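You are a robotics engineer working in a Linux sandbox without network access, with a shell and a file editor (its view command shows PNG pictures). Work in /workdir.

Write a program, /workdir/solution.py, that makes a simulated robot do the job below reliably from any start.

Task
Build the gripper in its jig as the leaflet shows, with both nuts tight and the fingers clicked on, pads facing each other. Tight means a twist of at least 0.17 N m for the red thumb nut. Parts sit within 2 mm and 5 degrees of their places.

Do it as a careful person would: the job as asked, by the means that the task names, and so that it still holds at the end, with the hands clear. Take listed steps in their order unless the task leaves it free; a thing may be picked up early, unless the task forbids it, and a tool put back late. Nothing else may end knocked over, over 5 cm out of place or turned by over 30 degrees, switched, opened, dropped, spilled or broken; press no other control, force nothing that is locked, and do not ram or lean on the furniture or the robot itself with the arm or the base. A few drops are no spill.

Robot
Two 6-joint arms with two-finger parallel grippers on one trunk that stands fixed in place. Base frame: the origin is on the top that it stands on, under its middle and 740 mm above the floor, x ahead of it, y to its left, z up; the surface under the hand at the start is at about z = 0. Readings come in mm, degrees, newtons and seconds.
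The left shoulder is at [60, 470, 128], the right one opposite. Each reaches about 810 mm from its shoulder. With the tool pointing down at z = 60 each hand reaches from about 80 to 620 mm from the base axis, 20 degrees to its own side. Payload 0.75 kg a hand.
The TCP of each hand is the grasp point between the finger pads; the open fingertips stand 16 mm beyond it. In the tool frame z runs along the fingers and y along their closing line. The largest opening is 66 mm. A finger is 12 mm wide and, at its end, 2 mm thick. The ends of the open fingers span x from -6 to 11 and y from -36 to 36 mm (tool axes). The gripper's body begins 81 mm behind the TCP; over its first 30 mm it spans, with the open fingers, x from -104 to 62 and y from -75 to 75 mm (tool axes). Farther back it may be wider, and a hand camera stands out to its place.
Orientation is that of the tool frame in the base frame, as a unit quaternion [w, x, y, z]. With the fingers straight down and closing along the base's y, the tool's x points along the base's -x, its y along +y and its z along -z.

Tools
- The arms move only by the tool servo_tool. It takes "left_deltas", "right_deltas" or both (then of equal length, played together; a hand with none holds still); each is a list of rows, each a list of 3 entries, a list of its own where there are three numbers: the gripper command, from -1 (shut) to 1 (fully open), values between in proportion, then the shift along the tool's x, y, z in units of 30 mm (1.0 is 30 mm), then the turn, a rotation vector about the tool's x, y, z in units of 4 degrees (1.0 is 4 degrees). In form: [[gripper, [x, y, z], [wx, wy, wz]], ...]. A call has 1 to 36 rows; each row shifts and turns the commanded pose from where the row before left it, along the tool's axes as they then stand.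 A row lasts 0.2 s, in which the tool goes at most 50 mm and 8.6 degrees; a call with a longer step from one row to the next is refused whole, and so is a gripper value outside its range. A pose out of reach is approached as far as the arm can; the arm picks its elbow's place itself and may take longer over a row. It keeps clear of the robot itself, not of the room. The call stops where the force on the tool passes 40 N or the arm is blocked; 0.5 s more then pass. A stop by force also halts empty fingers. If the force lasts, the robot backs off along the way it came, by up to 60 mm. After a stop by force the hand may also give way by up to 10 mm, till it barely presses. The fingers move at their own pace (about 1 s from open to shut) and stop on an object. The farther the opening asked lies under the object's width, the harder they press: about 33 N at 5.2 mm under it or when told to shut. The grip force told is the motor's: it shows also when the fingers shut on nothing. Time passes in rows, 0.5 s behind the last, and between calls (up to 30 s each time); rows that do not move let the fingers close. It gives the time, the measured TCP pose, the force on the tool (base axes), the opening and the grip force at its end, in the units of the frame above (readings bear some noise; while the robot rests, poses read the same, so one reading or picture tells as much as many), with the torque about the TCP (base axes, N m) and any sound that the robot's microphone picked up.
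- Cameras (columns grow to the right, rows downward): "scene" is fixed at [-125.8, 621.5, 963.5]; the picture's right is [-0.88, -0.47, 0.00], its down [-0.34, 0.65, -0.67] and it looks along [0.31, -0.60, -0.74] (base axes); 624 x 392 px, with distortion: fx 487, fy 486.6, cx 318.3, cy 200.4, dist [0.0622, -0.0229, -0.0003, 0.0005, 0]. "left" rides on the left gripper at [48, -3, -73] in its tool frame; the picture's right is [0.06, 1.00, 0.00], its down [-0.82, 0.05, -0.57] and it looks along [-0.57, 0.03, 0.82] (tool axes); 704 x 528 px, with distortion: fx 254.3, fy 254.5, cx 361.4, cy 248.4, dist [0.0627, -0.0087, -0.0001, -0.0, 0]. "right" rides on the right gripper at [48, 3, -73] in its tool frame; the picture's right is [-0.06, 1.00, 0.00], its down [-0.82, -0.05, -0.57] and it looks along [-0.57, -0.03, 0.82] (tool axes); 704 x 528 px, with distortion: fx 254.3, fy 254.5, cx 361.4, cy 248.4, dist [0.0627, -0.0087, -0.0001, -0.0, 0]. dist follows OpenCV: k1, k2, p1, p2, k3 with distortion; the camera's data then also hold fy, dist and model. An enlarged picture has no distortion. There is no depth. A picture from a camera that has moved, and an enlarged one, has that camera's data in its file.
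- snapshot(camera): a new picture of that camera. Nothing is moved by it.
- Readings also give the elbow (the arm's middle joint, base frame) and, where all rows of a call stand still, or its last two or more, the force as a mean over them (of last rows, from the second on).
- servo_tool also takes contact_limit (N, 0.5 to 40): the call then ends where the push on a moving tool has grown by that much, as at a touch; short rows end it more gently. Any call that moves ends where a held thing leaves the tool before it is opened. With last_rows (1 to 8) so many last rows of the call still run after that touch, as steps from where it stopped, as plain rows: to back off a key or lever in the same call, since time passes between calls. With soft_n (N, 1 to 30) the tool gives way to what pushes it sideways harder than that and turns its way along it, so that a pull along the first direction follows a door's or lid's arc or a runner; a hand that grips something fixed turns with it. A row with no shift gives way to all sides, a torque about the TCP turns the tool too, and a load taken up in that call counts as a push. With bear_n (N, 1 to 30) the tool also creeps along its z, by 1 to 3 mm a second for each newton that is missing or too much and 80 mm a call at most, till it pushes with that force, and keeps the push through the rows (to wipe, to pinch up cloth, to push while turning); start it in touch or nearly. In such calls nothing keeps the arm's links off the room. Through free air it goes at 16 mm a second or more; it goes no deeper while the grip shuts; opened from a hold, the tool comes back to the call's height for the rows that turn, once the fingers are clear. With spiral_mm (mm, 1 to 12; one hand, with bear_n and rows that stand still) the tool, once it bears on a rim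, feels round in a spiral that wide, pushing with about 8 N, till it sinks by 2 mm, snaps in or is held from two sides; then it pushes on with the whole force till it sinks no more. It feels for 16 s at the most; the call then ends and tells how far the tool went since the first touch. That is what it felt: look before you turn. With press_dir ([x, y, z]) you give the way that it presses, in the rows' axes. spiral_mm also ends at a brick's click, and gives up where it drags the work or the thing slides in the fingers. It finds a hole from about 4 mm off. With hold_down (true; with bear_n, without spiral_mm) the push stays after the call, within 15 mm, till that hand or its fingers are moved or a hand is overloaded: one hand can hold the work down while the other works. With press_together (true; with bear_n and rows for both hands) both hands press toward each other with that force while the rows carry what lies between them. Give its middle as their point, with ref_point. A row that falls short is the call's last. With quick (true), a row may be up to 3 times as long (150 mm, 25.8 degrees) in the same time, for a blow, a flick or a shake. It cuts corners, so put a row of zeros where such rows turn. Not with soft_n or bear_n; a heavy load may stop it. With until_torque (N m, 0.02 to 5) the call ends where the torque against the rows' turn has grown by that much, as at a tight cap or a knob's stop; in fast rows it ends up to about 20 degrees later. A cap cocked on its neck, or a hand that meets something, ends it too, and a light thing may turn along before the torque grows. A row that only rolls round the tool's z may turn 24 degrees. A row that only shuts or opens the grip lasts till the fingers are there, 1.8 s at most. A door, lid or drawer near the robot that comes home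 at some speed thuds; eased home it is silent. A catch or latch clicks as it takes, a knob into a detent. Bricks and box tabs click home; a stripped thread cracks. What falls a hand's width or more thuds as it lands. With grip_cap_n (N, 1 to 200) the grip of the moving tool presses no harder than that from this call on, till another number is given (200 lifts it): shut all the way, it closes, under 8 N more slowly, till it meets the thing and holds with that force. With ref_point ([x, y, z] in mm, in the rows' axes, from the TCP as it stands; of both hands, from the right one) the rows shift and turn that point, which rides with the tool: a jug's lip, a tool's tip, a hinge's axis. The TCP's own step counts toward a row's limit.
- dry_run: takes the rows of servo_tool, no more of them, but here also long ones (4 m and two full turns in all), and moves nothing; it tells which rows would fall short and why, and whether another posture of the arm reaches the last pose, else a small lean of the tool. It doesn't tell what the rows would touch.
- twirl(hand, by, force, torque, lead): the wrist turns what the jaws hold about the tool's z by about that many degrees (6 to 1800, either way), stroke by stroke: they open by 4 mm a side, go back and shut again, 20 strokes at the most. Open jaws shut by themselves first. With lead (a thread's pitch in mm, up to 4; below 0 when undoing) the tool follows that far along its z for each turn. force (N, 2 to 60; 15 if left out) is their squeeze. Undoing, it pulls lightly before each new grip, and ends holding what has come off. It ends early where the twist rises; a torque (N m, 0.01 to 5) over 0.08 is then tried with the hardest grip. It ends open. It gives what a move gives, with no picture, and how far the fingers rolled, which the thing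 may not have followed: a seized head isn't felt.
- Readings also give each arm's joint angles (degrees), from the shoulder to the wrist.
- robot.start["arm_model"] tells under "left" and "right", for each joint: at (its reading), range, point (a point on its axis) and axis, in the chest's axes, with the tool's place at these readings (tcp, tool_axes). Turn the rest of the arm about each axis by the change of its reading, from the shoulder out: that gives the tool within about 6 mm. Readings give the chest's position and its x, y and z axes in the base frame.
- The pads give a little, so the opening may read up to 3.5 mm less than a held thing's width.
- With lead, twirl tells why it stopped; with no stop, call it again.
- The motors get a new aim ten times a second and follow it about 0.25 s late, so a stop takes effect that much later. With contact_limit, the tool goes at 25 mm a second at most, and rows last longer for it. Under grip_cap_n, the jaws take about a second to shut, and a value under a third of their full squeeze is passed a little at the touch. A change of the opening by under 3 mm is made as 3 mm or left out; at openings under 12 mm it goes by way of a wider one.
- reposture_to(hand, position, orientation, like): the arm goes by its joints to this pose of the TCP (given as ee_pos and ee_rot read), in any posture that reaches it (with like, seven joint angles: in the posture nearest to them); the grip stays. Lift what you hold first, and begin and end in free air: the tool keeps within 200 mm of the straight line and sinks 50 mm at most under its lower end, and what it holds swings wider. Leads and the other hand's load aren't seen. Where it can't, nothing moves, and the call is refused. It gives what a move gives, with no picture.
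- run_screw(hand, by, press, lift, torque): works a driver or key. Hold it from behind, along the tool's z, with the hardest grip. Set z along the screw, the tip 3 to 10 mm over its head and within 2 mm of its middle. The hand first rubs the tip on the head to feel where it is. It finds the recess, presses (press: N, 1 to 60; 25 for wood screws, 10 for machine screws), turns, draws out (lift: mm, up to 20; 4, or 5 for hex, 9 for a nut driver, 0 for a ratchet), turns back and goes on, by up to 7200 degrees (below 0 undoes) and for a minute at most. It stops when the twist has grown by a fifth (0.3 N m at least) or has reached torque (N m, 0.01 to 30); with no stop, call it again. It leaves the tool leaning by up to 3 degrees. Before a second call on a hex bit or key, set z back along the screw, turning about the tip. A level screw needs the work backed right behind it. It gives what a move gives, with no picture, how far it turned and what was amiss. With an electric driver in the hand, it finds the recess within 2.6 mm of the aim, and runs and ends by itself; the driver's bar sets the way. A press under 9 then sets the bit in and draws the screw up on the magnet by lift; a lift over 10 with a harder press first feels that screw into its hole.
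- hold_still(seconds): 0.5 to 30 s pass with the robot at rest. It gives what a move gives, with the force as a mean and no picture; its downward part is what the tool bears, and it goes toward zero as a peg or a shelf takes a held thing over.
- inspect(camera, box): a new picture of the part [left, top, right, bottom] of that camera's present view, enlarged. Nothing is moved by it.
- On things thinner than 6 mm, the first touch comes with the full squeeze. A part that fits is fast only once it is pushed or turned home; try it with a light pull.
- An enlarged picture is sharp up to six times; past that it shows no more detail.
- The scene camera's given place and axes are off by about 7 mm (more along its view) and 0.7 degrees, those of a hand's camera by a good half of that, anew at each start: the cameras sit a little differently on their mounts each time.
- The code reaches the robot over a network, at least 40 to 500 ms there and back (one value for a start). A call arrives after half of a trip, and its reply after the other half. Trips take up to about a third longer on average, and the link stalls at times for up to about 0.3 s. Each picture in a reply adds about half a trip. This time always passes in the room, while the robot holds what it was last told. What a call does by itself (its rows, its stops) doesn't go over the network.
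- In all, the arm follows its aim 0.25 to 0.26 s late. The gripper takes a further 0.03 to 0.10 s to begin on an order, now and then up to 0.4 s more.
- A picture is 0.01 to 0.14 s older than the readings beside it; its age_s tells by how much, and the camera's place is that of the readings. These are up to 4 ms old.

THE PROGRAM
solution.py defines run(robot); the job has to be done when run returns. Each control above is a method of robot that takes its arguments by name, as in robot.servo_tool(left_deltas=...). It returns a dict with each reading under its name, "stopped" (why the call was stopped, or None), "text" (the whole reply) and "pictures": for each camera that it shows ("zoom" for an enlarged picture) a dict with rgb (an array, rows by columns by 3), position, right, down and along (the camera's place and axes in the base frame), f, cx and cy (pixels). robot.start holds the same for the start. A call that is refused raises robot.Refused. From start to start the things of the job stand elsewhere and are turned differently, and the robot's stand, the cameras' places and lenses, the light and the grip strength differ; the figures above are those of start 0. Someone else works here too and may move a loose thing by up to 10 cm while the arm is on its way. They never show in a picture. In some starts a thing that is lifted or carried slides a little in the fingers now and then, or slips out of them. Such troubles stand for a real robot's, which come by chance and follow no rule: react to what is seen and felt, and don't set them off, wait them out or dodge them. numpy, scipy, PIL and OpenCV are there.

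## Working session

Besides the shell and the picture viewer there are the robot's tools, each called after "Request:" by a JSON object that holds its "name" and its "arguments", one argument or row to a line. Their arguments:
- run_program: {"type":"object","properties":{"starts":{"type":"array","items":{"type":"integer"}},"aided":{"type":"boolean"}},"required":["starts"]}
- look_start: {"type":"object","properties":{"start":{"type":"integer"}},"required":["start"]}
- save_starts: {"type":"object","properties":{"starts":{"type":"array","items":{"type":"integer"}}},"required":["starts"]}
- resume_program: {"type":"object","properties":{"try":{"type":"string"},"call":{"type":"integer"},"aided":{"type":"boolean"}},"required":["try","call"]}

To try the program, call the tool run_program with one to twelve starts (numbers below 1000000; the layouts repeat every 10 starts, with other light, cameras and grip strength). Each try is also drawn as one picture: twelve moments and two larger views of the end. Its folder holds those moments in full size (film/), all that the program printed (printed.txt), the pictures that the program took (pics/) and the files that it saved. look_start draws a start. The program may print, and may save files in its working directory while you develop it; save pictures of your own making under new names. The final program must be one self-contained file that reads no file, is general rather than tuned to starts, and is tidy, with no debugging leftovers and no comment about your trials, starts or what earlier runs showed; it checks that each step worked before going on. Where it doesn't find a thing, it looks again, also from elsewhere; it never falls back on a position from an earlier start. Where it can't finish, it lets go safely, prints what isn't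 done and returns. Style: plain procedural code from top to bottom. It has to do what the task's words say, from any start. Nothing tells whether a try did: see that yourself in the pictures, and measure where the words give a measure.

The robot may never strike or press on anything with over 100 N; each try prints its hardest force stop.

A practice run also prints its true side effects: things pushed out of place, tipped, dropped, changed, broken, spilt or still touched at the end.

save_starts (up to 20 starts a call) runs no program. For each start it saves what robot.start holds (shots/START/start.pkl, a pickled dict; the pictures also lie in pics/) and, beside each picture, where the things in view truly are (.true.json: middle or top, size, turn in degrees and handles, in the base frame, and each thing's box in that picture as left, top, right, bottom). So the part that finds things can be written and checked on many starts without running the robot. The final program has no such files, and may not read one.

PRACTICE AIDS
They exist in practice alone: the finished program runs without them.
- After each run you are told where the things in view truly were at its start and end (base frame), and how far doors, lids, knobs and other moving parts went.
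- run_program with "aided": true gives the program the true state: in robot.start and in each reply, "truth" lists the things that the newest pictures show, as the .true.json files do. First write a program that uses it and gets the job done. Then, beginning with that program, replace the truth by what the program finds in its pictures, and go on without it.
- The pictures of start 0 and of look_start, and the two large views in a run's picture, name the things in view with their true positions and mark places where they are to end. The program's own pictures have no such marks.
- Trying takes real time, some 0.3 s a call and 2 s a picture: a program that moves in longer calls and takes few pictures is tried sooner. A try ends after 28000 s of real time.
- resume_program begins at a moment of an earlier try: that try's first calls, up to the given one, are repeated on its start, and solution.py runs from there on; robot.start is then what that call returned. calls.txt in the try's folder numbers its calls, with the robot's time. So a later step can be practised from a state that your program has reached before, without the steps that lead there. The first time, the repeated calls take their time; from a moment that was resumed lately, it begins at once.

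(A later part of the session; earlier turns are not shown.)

View /workdir/v/a.png

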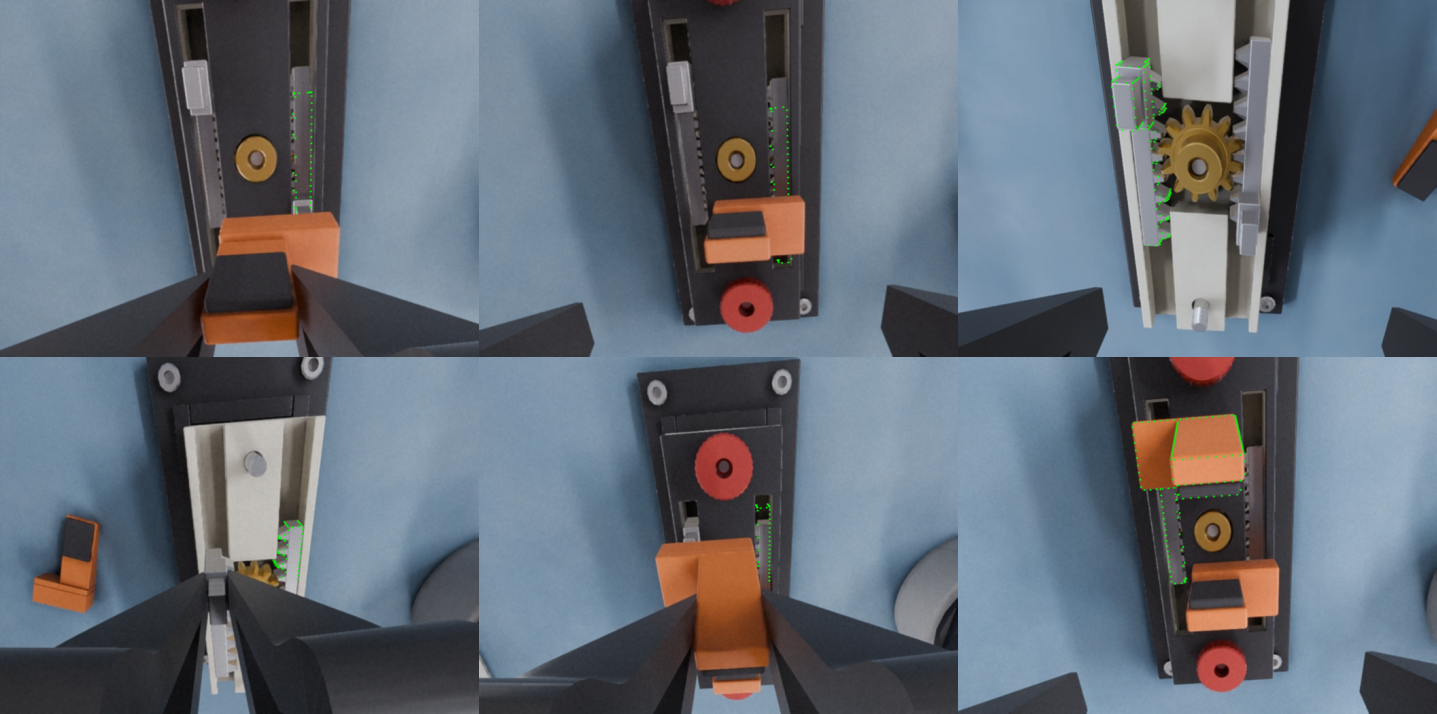

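```bash
cd /workdir/dev/src; wc -l *.py; cat a_*.py b_*.py
```

```text
   74 a_frames.py
  163 b_shapes.py
  146 c_vision.py
   97 d_arm.py
   80 e_look.py
  169 f_find.py
  220 g_move.py
  178 h_plan.py
  140 i_survey.py
  282 j_handle.py
   84 j_nuts.py
   47 j_ofingers.py
  182 k_run.py
 1862 total
"""Builds the small gripper in its jig.

The hand cameras first calibrate both arms on the jig and survey the bench. Each part is then
found, gripped, measured in the hand, lined up over its place, lowered and checked.
Lengths are in mm and angles in degrees; poses are 4 x 4 matrices.
"""
import contextlib
import functools
import itertools
import re

import cv2
import numpy as np
from numpy.linalg import inv, norm
from scipy.optimize import least_squares
from scipy.spatial import ConvexHull
from scipy.spatial.transform import Rotation


class Trouble(Exception):
    """A step did not work out."""


# ---------------------------------------------------------------- poses

def frame(p=(0, 0, 0), R=np.eye(3)):
    T = np.zeros(np.broadcast_shapes(np.shape(p)[:-1], np.shape(R)[:-2]) + (4, 4))
    T[..., :3, :3], T[..., :3, 3], T[..., 3, 3] = R, p, 1
    return T


def shift(x, y, z):
    return frame((x, y, z))


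def spin(axis, degrees):
    i, j = {'x': (1, 2), 'y': (2, 0), 'z': (0, 1)}[axis]
    c, s = np.cos(np.radians(degrees)), np.sin(np.radians(degrees))
    T = np.zeros(np.shape(c) + (4, 4)) + np.eye(4)
    T[..., i, i], T[..., j, j], T[..., j, i], T[..., i, j] = c, c, s, -s
    return T


def twist(v):
    """The pose given by a shift and a rotation vector."""
    v = np.array(v, float)
    return frame(v[..., :3], Rotation.from_rotvec(v[..., 3:], degrees=True).as_matrix())


def untwist(T):
    return np.concatenate([T[..., :3, 3], Rotation.from_matrix(T[..., :3, :3]).as_rotvec(degrees=True)], -1)


def carry(T, points):
    return np.asarray(points, float) @ T[..., :3, :3].swapaxes(-1, -2) + T[..., None, :3, 3]


def place_of(T):
    return T[..., :3, 3]


def gap_between(A, B):
    """The shift and turn from A to B, along the outer frame's axes."""
    return untwist(frame(place_of(B) - place_of(A), B[..., :3, :3] @ A[..., :3, :3].swapaxes(-1, -2)))


def raised(T, height):
    return frame(np.multiply.outer(height, (0, 0, 1))) @ T


SAME = np.eye(4)
DOWN = spin('y', 180)
BOTH = (1, -1)


# ---------------------------------------------------------------- shapes

def box(x0, x1, y0, y1, z0, z1):
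    return np.array(list(itertools.product((x0, x1), (y0, y1), (z0, z1))), float)


def disc(x, y, r, z, n=20):
    a = np.arange(n) * 2 * np.pi / n
    return np.c_[x + r * np.cos(a), y + r * np.sin(a), np.full(n, z)]


def turned(x, y, *profile):
    return np.vstack([disc(x, y, r, z) for r, z in profile])


def square(half, z):
    return np.array([(-half, -half, z), (half, -half, z), (half, half, z), (-half, half, z)])


def rounded(half, r, z0, z1):
    arc = disc(half - r, half - r, r, 0, 16)[:5]
    return np.vstack([arc * [sx, sy, 0] + [0, 0, z] for sx in BOTH for sy in BOTH for z in (z0, z1)])


def mirrored(points, axis):
    flip = np.where(np.arange(3) == axis, -1, 1)
    return np.vstack([points, np.multiply(points, flip)]).astype(float)


def depth_in(m, points):
    """How far points lie outside a model (below zero: inside)."""
    return np.maximum.reduceat(points @ m['planes'][:, :3].T + m['planes'][:, 3], m['first'], axis=-1).min(-1)


def model(solids, rims=(), step=1.5):
    """Convex solids and the rims of holes, as face planes and as samples along the edges."""
    planes, rows = [], []

    def sample(a, b, n1, n2, rim):
        length = norm(b - a)
        n = max(1, int(length / step))
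        rows.extend((*(a + t * (b - a)), *((b - a) / length), *n1, *n2, length / n, rim)
                    for t in (np.arange(n) + .5) / n)

    for points in solids:
        hull = ConvexHull(points)
        planes.append(np.unique(hull.equations.round(4) + 0.0, axis=0))
        normals = hull.equations[:, :3]
        for (i, k), j in np.ndenumerate(hull.neighbors):
            if j > i and normals[i] @ normals[j] < .9999:
                sample(*points[np.delete(hull.simplices[i], k)], normals[i], normals[j], 0)
    for points, side in rims:
        for a, b in zip(points, np.roll(points, 1, 0)):
            sample(a, b, (0, 0, side), (0, 0, side), 1)
    corners = np.vstack(solids)
    m = dict(solids=solids, rims=rims, planes=np.vstack(planes), first=np.cumsum([0] + [len(p) for p in planes[:-1]]),
             corners=corners, low=corners.min(0), high=corners.max(0))
    P, D, n1, n2, length, rim = np.split(np.array(rows), [3, 6, 9, 12, 13], axis=1)
    rim, smooth = rim[:, 0] > 0, (n1 * n2).sum(1) > .85
    a, b, c = (depth_in(m, P + .1 * d) < 0 for d in (n1 - n2, n2 - n1, n1 + n2))
    keep = rim | ~c & (smooth | ~(a | b))
    m.update(P=P[keep], D=D[keep], n1=n1[keep], n2=n2[keep], length=length[keep, 0], crease=(rim | ~smooth)[keep])
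    return m


def joined(members):
    """One model made of several, each at its own pose."""
    return model([carry(T, solid) for m, T in members for solid in m['solids']],
                 [(carry(T, points), side) for m, T in members for points, side in m['rims']], 2)


def skin(solids, step):
    """Points spread over the faces of convex solids."""
    points = []
    for solid in solids:
        for a, b, c in solid[ConvexHull(solid).simplices]:
            n = int(max(norm(a - b), norm(b - c), norm(c - a)) / step) + 1
            points += [(a * i + b * j + c * (n - i - j)) / n for i in range(n + 1) for j in range(n + 1 - i)]
    points = np.vstack(list(solids) + [points])
    spread = points[np.unique(np.round(points / step), axis=0, return_index=True)[1]]
    return np.unique(np.vstack([spread] + [s for s in solids if len(s) < 20]), axis=0)


def jig_shape():
    solids = [box(-92, 92, -42, 42, 0, 9)]
    for s in BOTH:
        solids.append(box(s * 65.5, s * 73.1, -25.5, 25.5, 8, 14.6))
        for u in BOTH:
            solids += [box(s * 45, s * 73.1, u * 24.5, u * 32.1, 8, 14.6), turned(s * 83, u * 32, (5, 8), (5, 14.2))]
    return model(solids, step=2.5)


def plate_shape():
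    studs = [turned(s * 53, 0, (2.9, 11), (2.9, 71), (2, 72)) for s in BOTH]
    return model([box(-65, 65, -24, 24, 0, 12.5)] + studs, [(square(17.8, 12.5), 1)])


def motor_shape():
    return model([rounded(17.5, 2.8, 0, 7), rounded(16.9, 2.8, 6, 27), rounded(17.5, 2.8, 26, 33),
                  turned(0, 0, (3, 32), (3, 54.1), (2.1, 55))])


def body_shape():
    walls = [box(-65, 65, s * 20.4, s * 24, 33, 44.5) for s in BOTH]
    islands = [box(s * 16, s * 65, -10, 10, 33, 44.5) for s in BOTH]
    holes = [(disc(s * 53, 0, 3.3, 44.5), 1) for s in BOTH] + [(disc(0, 0, 5, 34), 1)]
    return model([box(-65, 65, -24, 24, 0, 34)] + walls + islands, holes)


def pinion_shape():
    flank = [(r, half, z) for r, half in ((9.1, 1.6), (12.1, 1.3), (13.6, .6)) for z in (0, 8.4)]
    tooth = mirrored(flank + [(9.1, 1.1, 10), (13.05, .7, 10)], 1)
    teeth = [carry(spin('z', 30 * k), tooth) for k in range(12)]
    return model([turned(0, 0, (10, 0), (10, 10)), turned(0, 0, (6.7, 9), (6.7, 19.8))] + teeth,
                 [(disc(0, 0, 3.3, 19.8), 1)], step=1)


def rack_shape():
    tooth = mirrored([(2.6, -.4, 0), (.6, -4.7, 0), (2.6, -.4, 8.4), (.6, -4.7, 8.4), (1.5, -.4, 9.9),
                      (.4, -4, 9.9)], 0)
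    teeth = [tooth + [(k - 3.5) * 6.283, 0, 0] for k in range(8)]
    return model([box(-25.8, 27, -.7, 5, 0, 9.9), box(13, 27, -2, 5, 9.89, 20.5), box(15, 25, -1, 4, 19, 32)]
                 + teeth, step=1)


def cover_shape():
    rails = [box(-65, 65, s * 20.5, s * 24, 0, 7.5) for s in BOTH]
    ends = [box(s * 41, s * 65, -24, 24, 0, 7.5) for s in BOTH]
    holes = [(disc(x, 0, r, z), side) for x, r in ((-53, 3.3), (0, 7.5), (53, 3.3)) for z, side in ((7.5, 1), (0, -1))]
    return model([box(-65, 65, -12.5, 12.5, 0, 7.5)] + rails + ends, holes)


def nut_shape():
    return model([turned(0, 0, (6.5, 0), (6.5, 7)), turned(0, 0, (11.05, 6), (11.05, 13), (10.45, 14))],
                 [(disc(0, 0, 3.3, 14), 1), (disc(0, 0, 3.3, 0), -1)], step=1)


def finger_shape():
    blade = mirrored([(-6.7, 9, 15), (9, 9, 15), (-1.4, 9, 58), (-6.7, 9, 58)], 1)
    socket = np.array([(-5.2, 13.65, 0), (5.2, 13.65, 0), (5.2, 19.4, 0), (-5.2, 19.4, 0)])
    return model([box(-9, 9, -9, 23.5, 0, 16), blade, box(-9.7, -5.7, -8, 8, 33, 57)], [(socket, -1)], step=1)


SHAPES = dict(jig=jig_shape(), plate=plate_shape(), motor=motor_shape(), body=body_shape(), pinion=pinion_shape(),
              rack=rack_shape(), cover=cover_shape(), nut=nut_shape(), finger=finger_shape())
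SHAPES['assembly'] = model([box(-70, 70, -29, 29, 0, 95)], step=50)
SKINS = {kind: skin(m['solids'], 7) for kind, m in SHAPES.items()}

TIP, PAD = 16, 3.5  # where the fingertips end along the tool's z, and their middle along its x
JAW = [np.array([(8.5, 0, TIP), (-1.5, 0, TIP), (8.5, 1.7, TIP), (-1.5, 1.7, TIP), (18, 6, -36), (18.5, 24, -36),
                 (-27, 8, -55), (-27, 26, -55), (16.5, 8.5, -62), (16.5, 26, -62), (-24, 9, -62), (-24, 26, -62)]),
       np.array([(x, y, z) for x, z in ((16, -37), (22, -43), (22, -50), (19, -64), (10, -64)) for y in (8, 27)], float),
       box(-22, 20, 8, 30, -82, -62)]
JAWS = {s: model([solid * [1, s, 1] for solid in JAW], step=50) for s in BOTH}
JAW_POINTS = np.vstack([skin(JAW[:1], 5), skin(JAW[1:], 10)])
PALM_POINTS = skin([box(-20, 20, -69, 69, -105, -81), box(-25, 25, -28, 28, -215, -105), box(20, 62, -10, 10, -90, -70),
                    box(-104, -55, -22, 22, -130, -86), box(-55, -20, -14, 14, -135, -105)], 14)
PADDING = np.r_[np.tile(np.where(JAW_POINTS[:, 2] < -30, 2, 0), 2), np.full(len(PALM_POINTS), 6)]
MAST = model([turned(0, 0, (50.5, 0), (50.5, 45)), box(-31, 31, -31, 31, 40, 62), turned(0, 0, (30, 60), (30, 90)),
              box(-24, 22, -25, 25, 88, 115), np.vstack([disc(-5, 0, 18, 100), disc(-140, 0, 18, 600)])], step=50)
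ARM_FOOT = model([turned(0, 0, (102, 0), (102, 25)), turned(0, 0, (68, 20), (68, 150))], step=50)
FIXED = [(MAST, SAME)] + [(ARM_FOOT, shift(60, 470 * s, 0)) for s in BOTH]
```

```bash
cd /workdir/dev/src; cat c_*.py d_*.py e_*.py
```

```text
# ---------------------------------------------------------------- fitting models to pictures

def pixel(view, points):
    """Where points given in the camera's frame lie in the picture."""
    return points[..., :2] / points[..., 2:] * view['f'] + view['centre']


def hidden(points, m, T, grow):
    """Which points (camera frame) lie behind the model that stands at T (camera frame)."""
    back, planes = inv(T), m['planes']
    here = carry(back, points) @ planes[:, :3].T + planes[:, 3] - grow
    eye = planes[:, :3] @ place_of(back) + planes[:, 3] - grow
    with np.errstate(all='ignore'):
        t = here / (here - eye)
    enter = np.maximum.reduceat(np.where(here > 0, np.where(eye > 0, 2, t), 0), m['first'], axis=1)
    leave = np.minimum.reduceat(np.where((here <= 0) & (eye > 0), t, 1), m['first'], axis=1)
    return (enter < leave).any(1)


def in_sight(view, points, others):
    """Which points (camera frame) are inside the picture and behind none of the others."""
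    u = pixel(view, points)
    seen = (points[:, 2] > 5) & (u > 3).all(1) & (u < view['size'] - 4).all(1)
    back = inv(view['T'])
    for m, T, grow in others:
        if seen.any():
            seen[seen] = ~hidden(points[seen], m, back @ T, grow)
    return seen


def outline(view, m, T, others):
    """The edge samples that show with the model at T."""
    local = inv(view['T']) @ T
    ray = place_of(inv(local)) - m['P']
    front1, front2 = (ray * m['n1']).sum(1) > 0, (ray * m['n2']).sum(1) > 0
    i = np.flatnonzero((front1 != front2) | m['crease'] & front1)
    return i[in_sight(view, carry(local, m['P'][i]), [(m, T, -.06), *others])]


def nearest_edges(view, points, directions, reach):
    """For each sample: the nearest strong edge across it, its normal, its weight and the pixels per mm."""
    u = pixel(view, points)
    along = pixel(view, points + .1 * directions) - u
    scale = norm(along, axis=1) + 1e-9
    along /= scale[:, None]
    normal = np.c_[-along[:, 1], along[:, 0]]
    steps = np.arange(-np.ceil(reach) - 2, np.ceil(reach) + 3)
    profile = 0
    for k in (-1.5, 0, 1.5):
        at = (u[:, None] + normal[:, None] * steps[:, None] + k * along[:, None]).astype(np.float32)
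        profile = profile + cv2.remap(view['image'], at, None, cv2.INTER_LINEAR, borderMode=cv2.BORDER_REPLICATE) / 3
    slope = norm(profile[:, 2:] - profile[:, :-2], axis=2) / 2
    a, b, c = slope[:, :-2], slope[:, 1:-1], slope[:, 2:]
    peak = (b > a) & (b >= c)
    offset = steps[2:-2] + np.where(peak, .5 * (a - c) / np.minimum(a - 2 * b + c, -1e-9), 0)
    contrast = np.where(peak, b / (profile[:, 2:-2].mean(2) + 25), 0)
    contrast[contrast < .008] = 0
    best = np.arange(len(u)), (contrast / (contrast + .04) * np.exp(-.5 * (offset / reach / .6) ** 2)).argmax(1)
    return u + normal * offset[best][:, None], normal, contrast[best] / (contrast[best] + .03), scale * 10


def fit(view, m, T, others, doubt, reaches, prior=None, axes=SAME):
    """Pulls a model onto the picture's edges. doubt is how far off the prior pose may be, along and about the
    axes. Gives the pose, the share of its edges that were found, and how firmly they hold it."""
    prior = T if prior is None else prior
    give = np.kron(np.eye(2), axes[:3, :3]) / doubt
    back, stiffness = inv(view['T']), give @ give.T
    grain = max(1, view['f'] / norm(carry(back @ T, m['P']), axis=1).mean() / 3)  # the models are good to 1/3 mm
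    for n, reach in enumerate(np.multiply(reaches, grain)):
        if n % 2 == 0:
            i = outline(view, m, T, others)
            if len(i) < 12:
                return T, 0, np.zeros((6, 6))
        local = back @ T
        found, normal, weight, scale = nearest_edges(view, carry(local, m['P'][i]), m['D'][i] @ local[:3, :3].T, reach)
        share, spread = np.minimum(m['length'][i] * scale / 5, 1), reach / 4
        for _ in range(4):
            P = carry(back @ T, m['P'][i])
            miss = ((found - pixel(view, P)) * normal).sum(1)
            G = np.c_[normal, -(normal * P[:, :2]).sum(1) / P[:, 2]] * view['f'] / P[:, 2:] @ back[:3, :3]
            J = np.c_[G, np.radians(np.cross(m['P'][i] @ T[:3, :3].T, G))]
            W = weight * share / (1 + (miss / spread) ** 2) ** 2 / spread ** 2 / 4
            firm = J.T @ (J * W[:, None])
            step = twist(np.linalg.solve(firm + stiffness, J.T @ (W * miss) + stiffness @ gap_between(T, prior)))
            T = frame(place_of(T) + place_of(step), step[:3, :3] @ T[:3, :3])
    return T, (share * np.minimum(weight / .4, 1) * np.exp(-.5 * (miss / grain) ** 2)).sum() / share.sum(), firm


def fit_well(view, m, T, others, doubt, prior=None, axes=SAME, tries=6, good=.85, reaches=(12, 8, 5, 3, 2)):
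    """The best of several fits begun around T."""
    prior = T if prior is None else prior
    scatter = np.random.default_rng(0)
    best = fit(view, m, T, others, doubt, reaches, prior, axes)
    for _ in range(tries):
        if best[1] >= good:
            break
        step = twist(np.kron(np.eye(2), axes[:3, :3]) @ (scatter.normal(size=6) * np.minimum(doubt, 2)))
        start = frame(place_of(best[0]) + place_of(step), step[:3, :3] @ best[0][:3, :3])
        best = max(best, fit(view, m, start, others, doubt, reaches, prior, axes), key=lambda result: result[1])
    return best


def edge_maps(view, scale):
    """Edge strength in eight directions, in the picture shrunk by scale."""
    if scale not in view['edges']:
        image = np.log(cv2.resize(view['image'], None, fx=scale, fy=scale, interpolation=cv2.INTER_AREA) + 25)
        gx, gy = cv2.Sobel(image, -1, 1, 0) / 8, cv2.Sobel(image, -1, 0, 1) / 8
        maps = np.array([norm(gx * float(np.cos(a)) + gy * float(np.sin(a)), axis=2) for a in np.arange(8) * np.pi / 8])
        maps = np.maximum(maps - .8 * np.roll(maps, 4, 0), 0)
        maps /= maps + .03
        view['edges'][scale] = np.array([cv2.GaussianBlur(g, (0, 0), .8) - .7 * cv2.blur(g, (11, 11)) for g in maps])
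    return view['edges'][scale]


def grid(span, step, axes=np.eye(3)[:2]):
    ticks = np.arange(-round(span / step), round(span / step) + 1) * step
    return np.stack(np.meshgrid(*[ticks] * len(axes)), -1).reshape(-1, len(axes)) @ axes


def search(view, m, poses, offsets, step, others):
    """Tries each pose at each offset; gives the score and the best place of each pose, the best first."""
    back, results = inv(view['T']), []
    scale = 2 ** min(0, np.round(2 * np.log2(1.5 * (back @ poses[0])[2, 3] / step / view['f'])) / 2)
    maps = edge_maps(view, scale)
    for T in poses:
        i = outline(view, m, T, others)
        if len(i) < 12:
            continue
        P = carry(back @ T, m['P'][i])
        along = pixel(view, P + .1 * m['D'][i] @ (back @ T)[:3, :3].T) - pixel(view, P)
        run = np.cumsum(norm(along, axis=1) * m['length'][i])
        j = np.searchsorted(run, (np.arange(150) + .5) / 150 * run[-1])
        way = np.round(np.arctan2(along[j, 1], along[j, 0]) / np.pi * 8 + 4).astype(int) % 8
        u = np.floor((pixel(view, P[j] + (offsets @ back[:3, :3].T)[:, None]) + .5) * scale).astype(int)
        inside = (u >= 0).all(2) & (u < maps.shape[:0:-1]).all(2)
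        u[~inside] = 0
        scores = (maps[way, u[..., 1], u[..., 0]] * inside).mean(1)
        results.append((scores.max(), frame(offsets[scores.argmax()]) @ T))
    return sorted(results, key=lambda result: -result[0])


def yawed(T, degrees):
    """T turned about the upright through its origin."""
    return frame(place_of(T), (spin('z', degrees) @ T)[..., :3, :3])


# ---------------------------------------------------------------- the arms

SIDES = {'left': 1, 'right': -1}
JOINT_AXES = 'zyyzyz'
JOINT_RANGE = np.array([(-150, 150), (-80, 76), (17, 160), (-115, 115), (14, 121), (-169, 169)])
FRICTION = np.array([.16, .95, .42, .13, .18, .22])  # how far each joint trails its aim
SCATTER = np.array([.08, .12, .18, .11, .14, .1])  # and by how much it misses a step
STIFFNESS = np.array([5, 9, 4.5, .9, .9, .18])  # N m for a degree
# What is calibrated for each arm: joint offsets, joint sag, the camera's mount, the arm's foot.
FLAW_SIZE = np.array([1.2, .7, .7, 2, 1.5, 1.5] + [.001, .08, .08, .08, .08, .001] + [3, 3, 5.5, .4, .4, .4] + [.7] * 3)

robot = None
arms = {}
world = {}


def new_arm(hand):
    points = np.array(robot.start['arm_model'][hand]['point'])
    shoulder, elbow, wrist = points[[1, 3, 5]]
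    tcp = np.array(robot.start['arm_model'][hand]['tcp'])
    picture = robot.start['pictures'][hand]
    arm = dict(hand=hand, side=SIDES[hand], shoulder=shoulder + [0, 0, robot.start['chest position'][2]],
               links=(0, 0, norm(elbow - shoulder), norm(wrist - elbow), 0, norm(tcp - wrist)),
               lens={key: picture[key] for key in ('f', 'cx', 'cy', 'dist')}, size=np.array(picture['rgb'].shape[1::-1]),
               flaws=np.zeros(len(FLAW_SIZE)), skew=np.zeros(3), fix=SAME, grip=1, held=None, busy=False)
    take_readings(arm, robot.start)
    arm['mount'] = inv(arm['reading']) @ camera_frame(picture)
    arm['aim'] = arm['q']
    return arm


def camera_frame(picture):
    axes = np.c_[picture['right'], picture['down'], picture['along']]
    return frame(picture['position'], Rotation.from_matrix(axes).as_matrix())


def take_readings(arm, reply):
    hand = arm['hand']
    arm['reading'] = frame(reply[hand + '_ee_pos'], Rotation.from_quat(np.roll(reply[hand + '_ee_rot'], -1)).as_matrix())
    arm['q'] = solve(arm, frame(arm['skew']) @ arm['reading'])
    arm['gap'] = reply[hand + '_finger_gap']


def chain(arm, q):
    """The frames of the six joints; the last is the tool's."""
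    frames = [frame(arm['shoulder'])]
    for j, (axis, length) in enumerate(zip(JOINT_AXES, arm['links'])):
        frames.append(frames[-1] @ shift(0, 0, length) @ spin(axis, q[..., j]))
    return frames[1:]


def solve(arm, T):
    """The joint angles for a tool pose, elbow up."""
    _, _, upper, fore, _, tool = arm['links']
    x, y, z = np.moveaxis(place_of(T) - tool * T[..., :3, 2] - arm['shoulder'], -1, 0)
    elbow = np.arccos(np.clip((x * x + y * y + z * z - upper ** 2 - fore ** 2) / (2 * upper * fore), -1, 1))
    waist = np.arctan2(y, x)
    shoulder = np.arctan2(np.hypot(x, y), z) - np.arctan2(fore * np.sin(elbow), upper + fore * np.cos(elbow))
    R = spin('y', -np.degrees(shoulder + elbow)) @ spin('z', -np.degrees(waist)) @ T
    return np.degrees(np.stack([waist, shoulder, elbow, np.arctan2(R[..., 1, 2], R[..., 0, 2]),
                                np.arccos(np.clip(R[..., 2, 2], -1, 1)), np.arctan2(R[..., 2, 1], -R[..., 2, 0])], -1))


def jacobian(arm, q, point):
    """How a point riding on the tool (tool frame) shifts and turns for a degree of each joint."""
    frames = chain(arm, q)
    axes = np.stack([T[..., :3, 'xyz'.index(axis)] for T, axis in zip(frames, JOINT_AXES)], -2)
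    levers = carry(frames[-1], [point]) - np.stack([place_of(T) for T in frames], -2)
    return np.concatenate([np.radians(np.cross(axes, levers)), axes], -1).swapaxes(-1, -2)


def bend(arm, q):
    """By how much the joints truly stand off their readings."""
    return arm['flaws'][:6] - arm['flaws'][6:12] * np.degrees(jacobian(arm, q, (-10, 0, -120))[..., 2, :]) / 100


def tool_at(arm, q=None):
    """The true pose of the tool at these joint readings."""
    q = arm['q'] if q is None else q
    return arm['fix'] @ frame(arm['flaws'][18:]) @ chain(arm, q + bend(arm, q))[-1]


def camera_mount(arm):
    return arm['mount'] @ twist(arm['flaws'][12:18])


def joints_for(arm, T):
    """The joint readings at which the tool truly has this pose."""
    q = solve(arm, frame(-arm['flaws'][18:]) @ inv(arm['fix']) @ T)
    return q - bend(arm, q)


def in_reach(arm, T):
    q = joints_for(arm, T)
    return ((q > JOINT_RANGE[:, 0]) & (q < JOINT_RANGE[:, 1])).all(-1)


# ---------------------------------------------------------------- looking

def aim_view(view):
    """Gives a view its true camera pose and the place of the hand's own fingers."""
    arm = arms[view['hand']]
    view['tool'] = tool_at(arm, view['q'])
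    view['T'] = view['tool'] @ camera_mount(arm)
    view['above'] = {}
    view['fixed'] = [(JAWS[s], view['tool'] @ shift(0, s * view['gap'] / 2, 0), 2.) for s in BOTH] + [(MAST, SAME, 4.)]
    return view


def make_view(arm, picture):
    camera = camera_frame(picture)
    return aim_view(dict(hand=arm['hand'], camera=camera, reading=arm['reading'], gap=arm['gap'], edges={},
                         q=solve(arm, camera @ inv(arm['mount'])), f=picture['f'],
                         centre=np.array([picture['cx'], picture['cy']]), size=np.array(picture['rgb'].shape[1::-1]),
                         image=cv2.GaussianBlur(picture['rgb'].astype(np.float32), (0, 0), .8)))


def look(arm, points=None, margin=8):
    """A picture from the hand, enlarged on the given points."""
    lens, size = arm['lens'], arm['size']
    middle, half = size / 2, size / 2
    if points is not None:
        P = carry(inv(tool_at(arm) @ camera_mount(arm)), points)
        ahead = np.maximum(P[:, 2:], 20)
        rays = np.vstack([(P[:, :2] + s * margin) / ahead for s in BOTH]).clip(-1.5, 1.5)
        u = rays * (1 + lens['dist'][0] * (rays ** 2).sum(1, keepdims=True)) * lens['f'] + [lens['cx'], lens['cy']]
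        low, high = u.min(0).clip(0, size), u.max(0).clip(0, size)
        half = size / 2 * np.clip(((high - low) / size).max(), max(lens['f'] / ahead.mean() / 7, 1 / 6), 1)
        middle = ((low + high) / 2).clip(half, size - half)
    reply = robot.inspect(camera=arm['hand'], box=[int(round(v)) for v in (*(middle - half), *(middle + half))])
    listen(reply)
    view = make_view(arm, reply['pictures']['zoom'])
    arm['q'] = view['q']
    follow_hand(arm)
    return view


def match_readings(arm, views):
    """Finds the camera's given mount, and the small offset between its given place and the pose readings."""
    tools, cameras = (np.array([view[key] for view in views]) for key in ('reading', 'camera'))
    A = np.vstack([np.c_[T[:3, :3], np.eye(3)] for T in tools] + [np.c_[np.zeros((3, 3)), np.diag([.2, .2, 2])]])
    answer = np.linalg.lstsq(A, np.r_[(place_of(cameras) - place_of(tools)).ravel(), 0, 0, 0], rcond=None)[0]
    turn = Rotation.from_matrix((inv(tools) @ cameras)[:, :3, :3]).mean().as_matrix()
    arm['mount'], arm['skew'] = frame(answer[:3], turn), answer[3:]
    for view in views:
        view['q'] = solve(arm, view['camera'] @ inv(arm['mount']))


def note_jig(view, T, firm):
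    """Keeps a measured pose of the jig, with its weights, for the calibration."""
    spread = inv(firm + 1e-3 * np.eye(6)) * 4 + np.diag([.15, .15, .15, .05, .05, .04]) ** 2
    view['jig'] = inv(view['T']) @ T
    view['weights'] = np.linalg.cholesky(inv(spread)).T


def calibrate(views):
    """Finds the flaws of both arms, and the jig's place, that best explain all sightings of the jig."""
    n = len(FLAW_SIZE)
    sets = [(arm, [view for view in views if view['hand'] == hand and 'jig' in view]) for hand, arm in arms.items()]
    data = [[np.array([view[key] for view in seen]) for key in ('q', 'jig', 'weights')] for _, seen in sets]

    def misses(x):
        world['jig'] = shift(x[0], x[1], 0) @ spin('z', x[2])
        out = []
        for (arm, seen), (q, jig, weights), flaws in zip(sets, data, x[3:].reshape(2, n)):
            arm['flaws'] = flaws * FLAW_SIZE
            if seen:
                miss = (weights @ gap_between(world['jig'], tool_at(arm, q) @ camera_mount(arm) @ jig)[..., None])[..., 0]
                out.append((miss / (1 + (miss ** 2).sum(1, keepdims=True) / 25) ** .3).ravel())
        return np.concatenate(out + [x[3:]])

    start = np.concatenate([untwist(world['jig'])[[0, 1, 5]]] + [arm['flaws'] / FLAW_SIZE for arm in arms.values()])
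    misses(least_squares(misses, start, method='lm', ftol=1e-4, max_nfev=1500).x)
    for view in views:
        aim_view(view)
```

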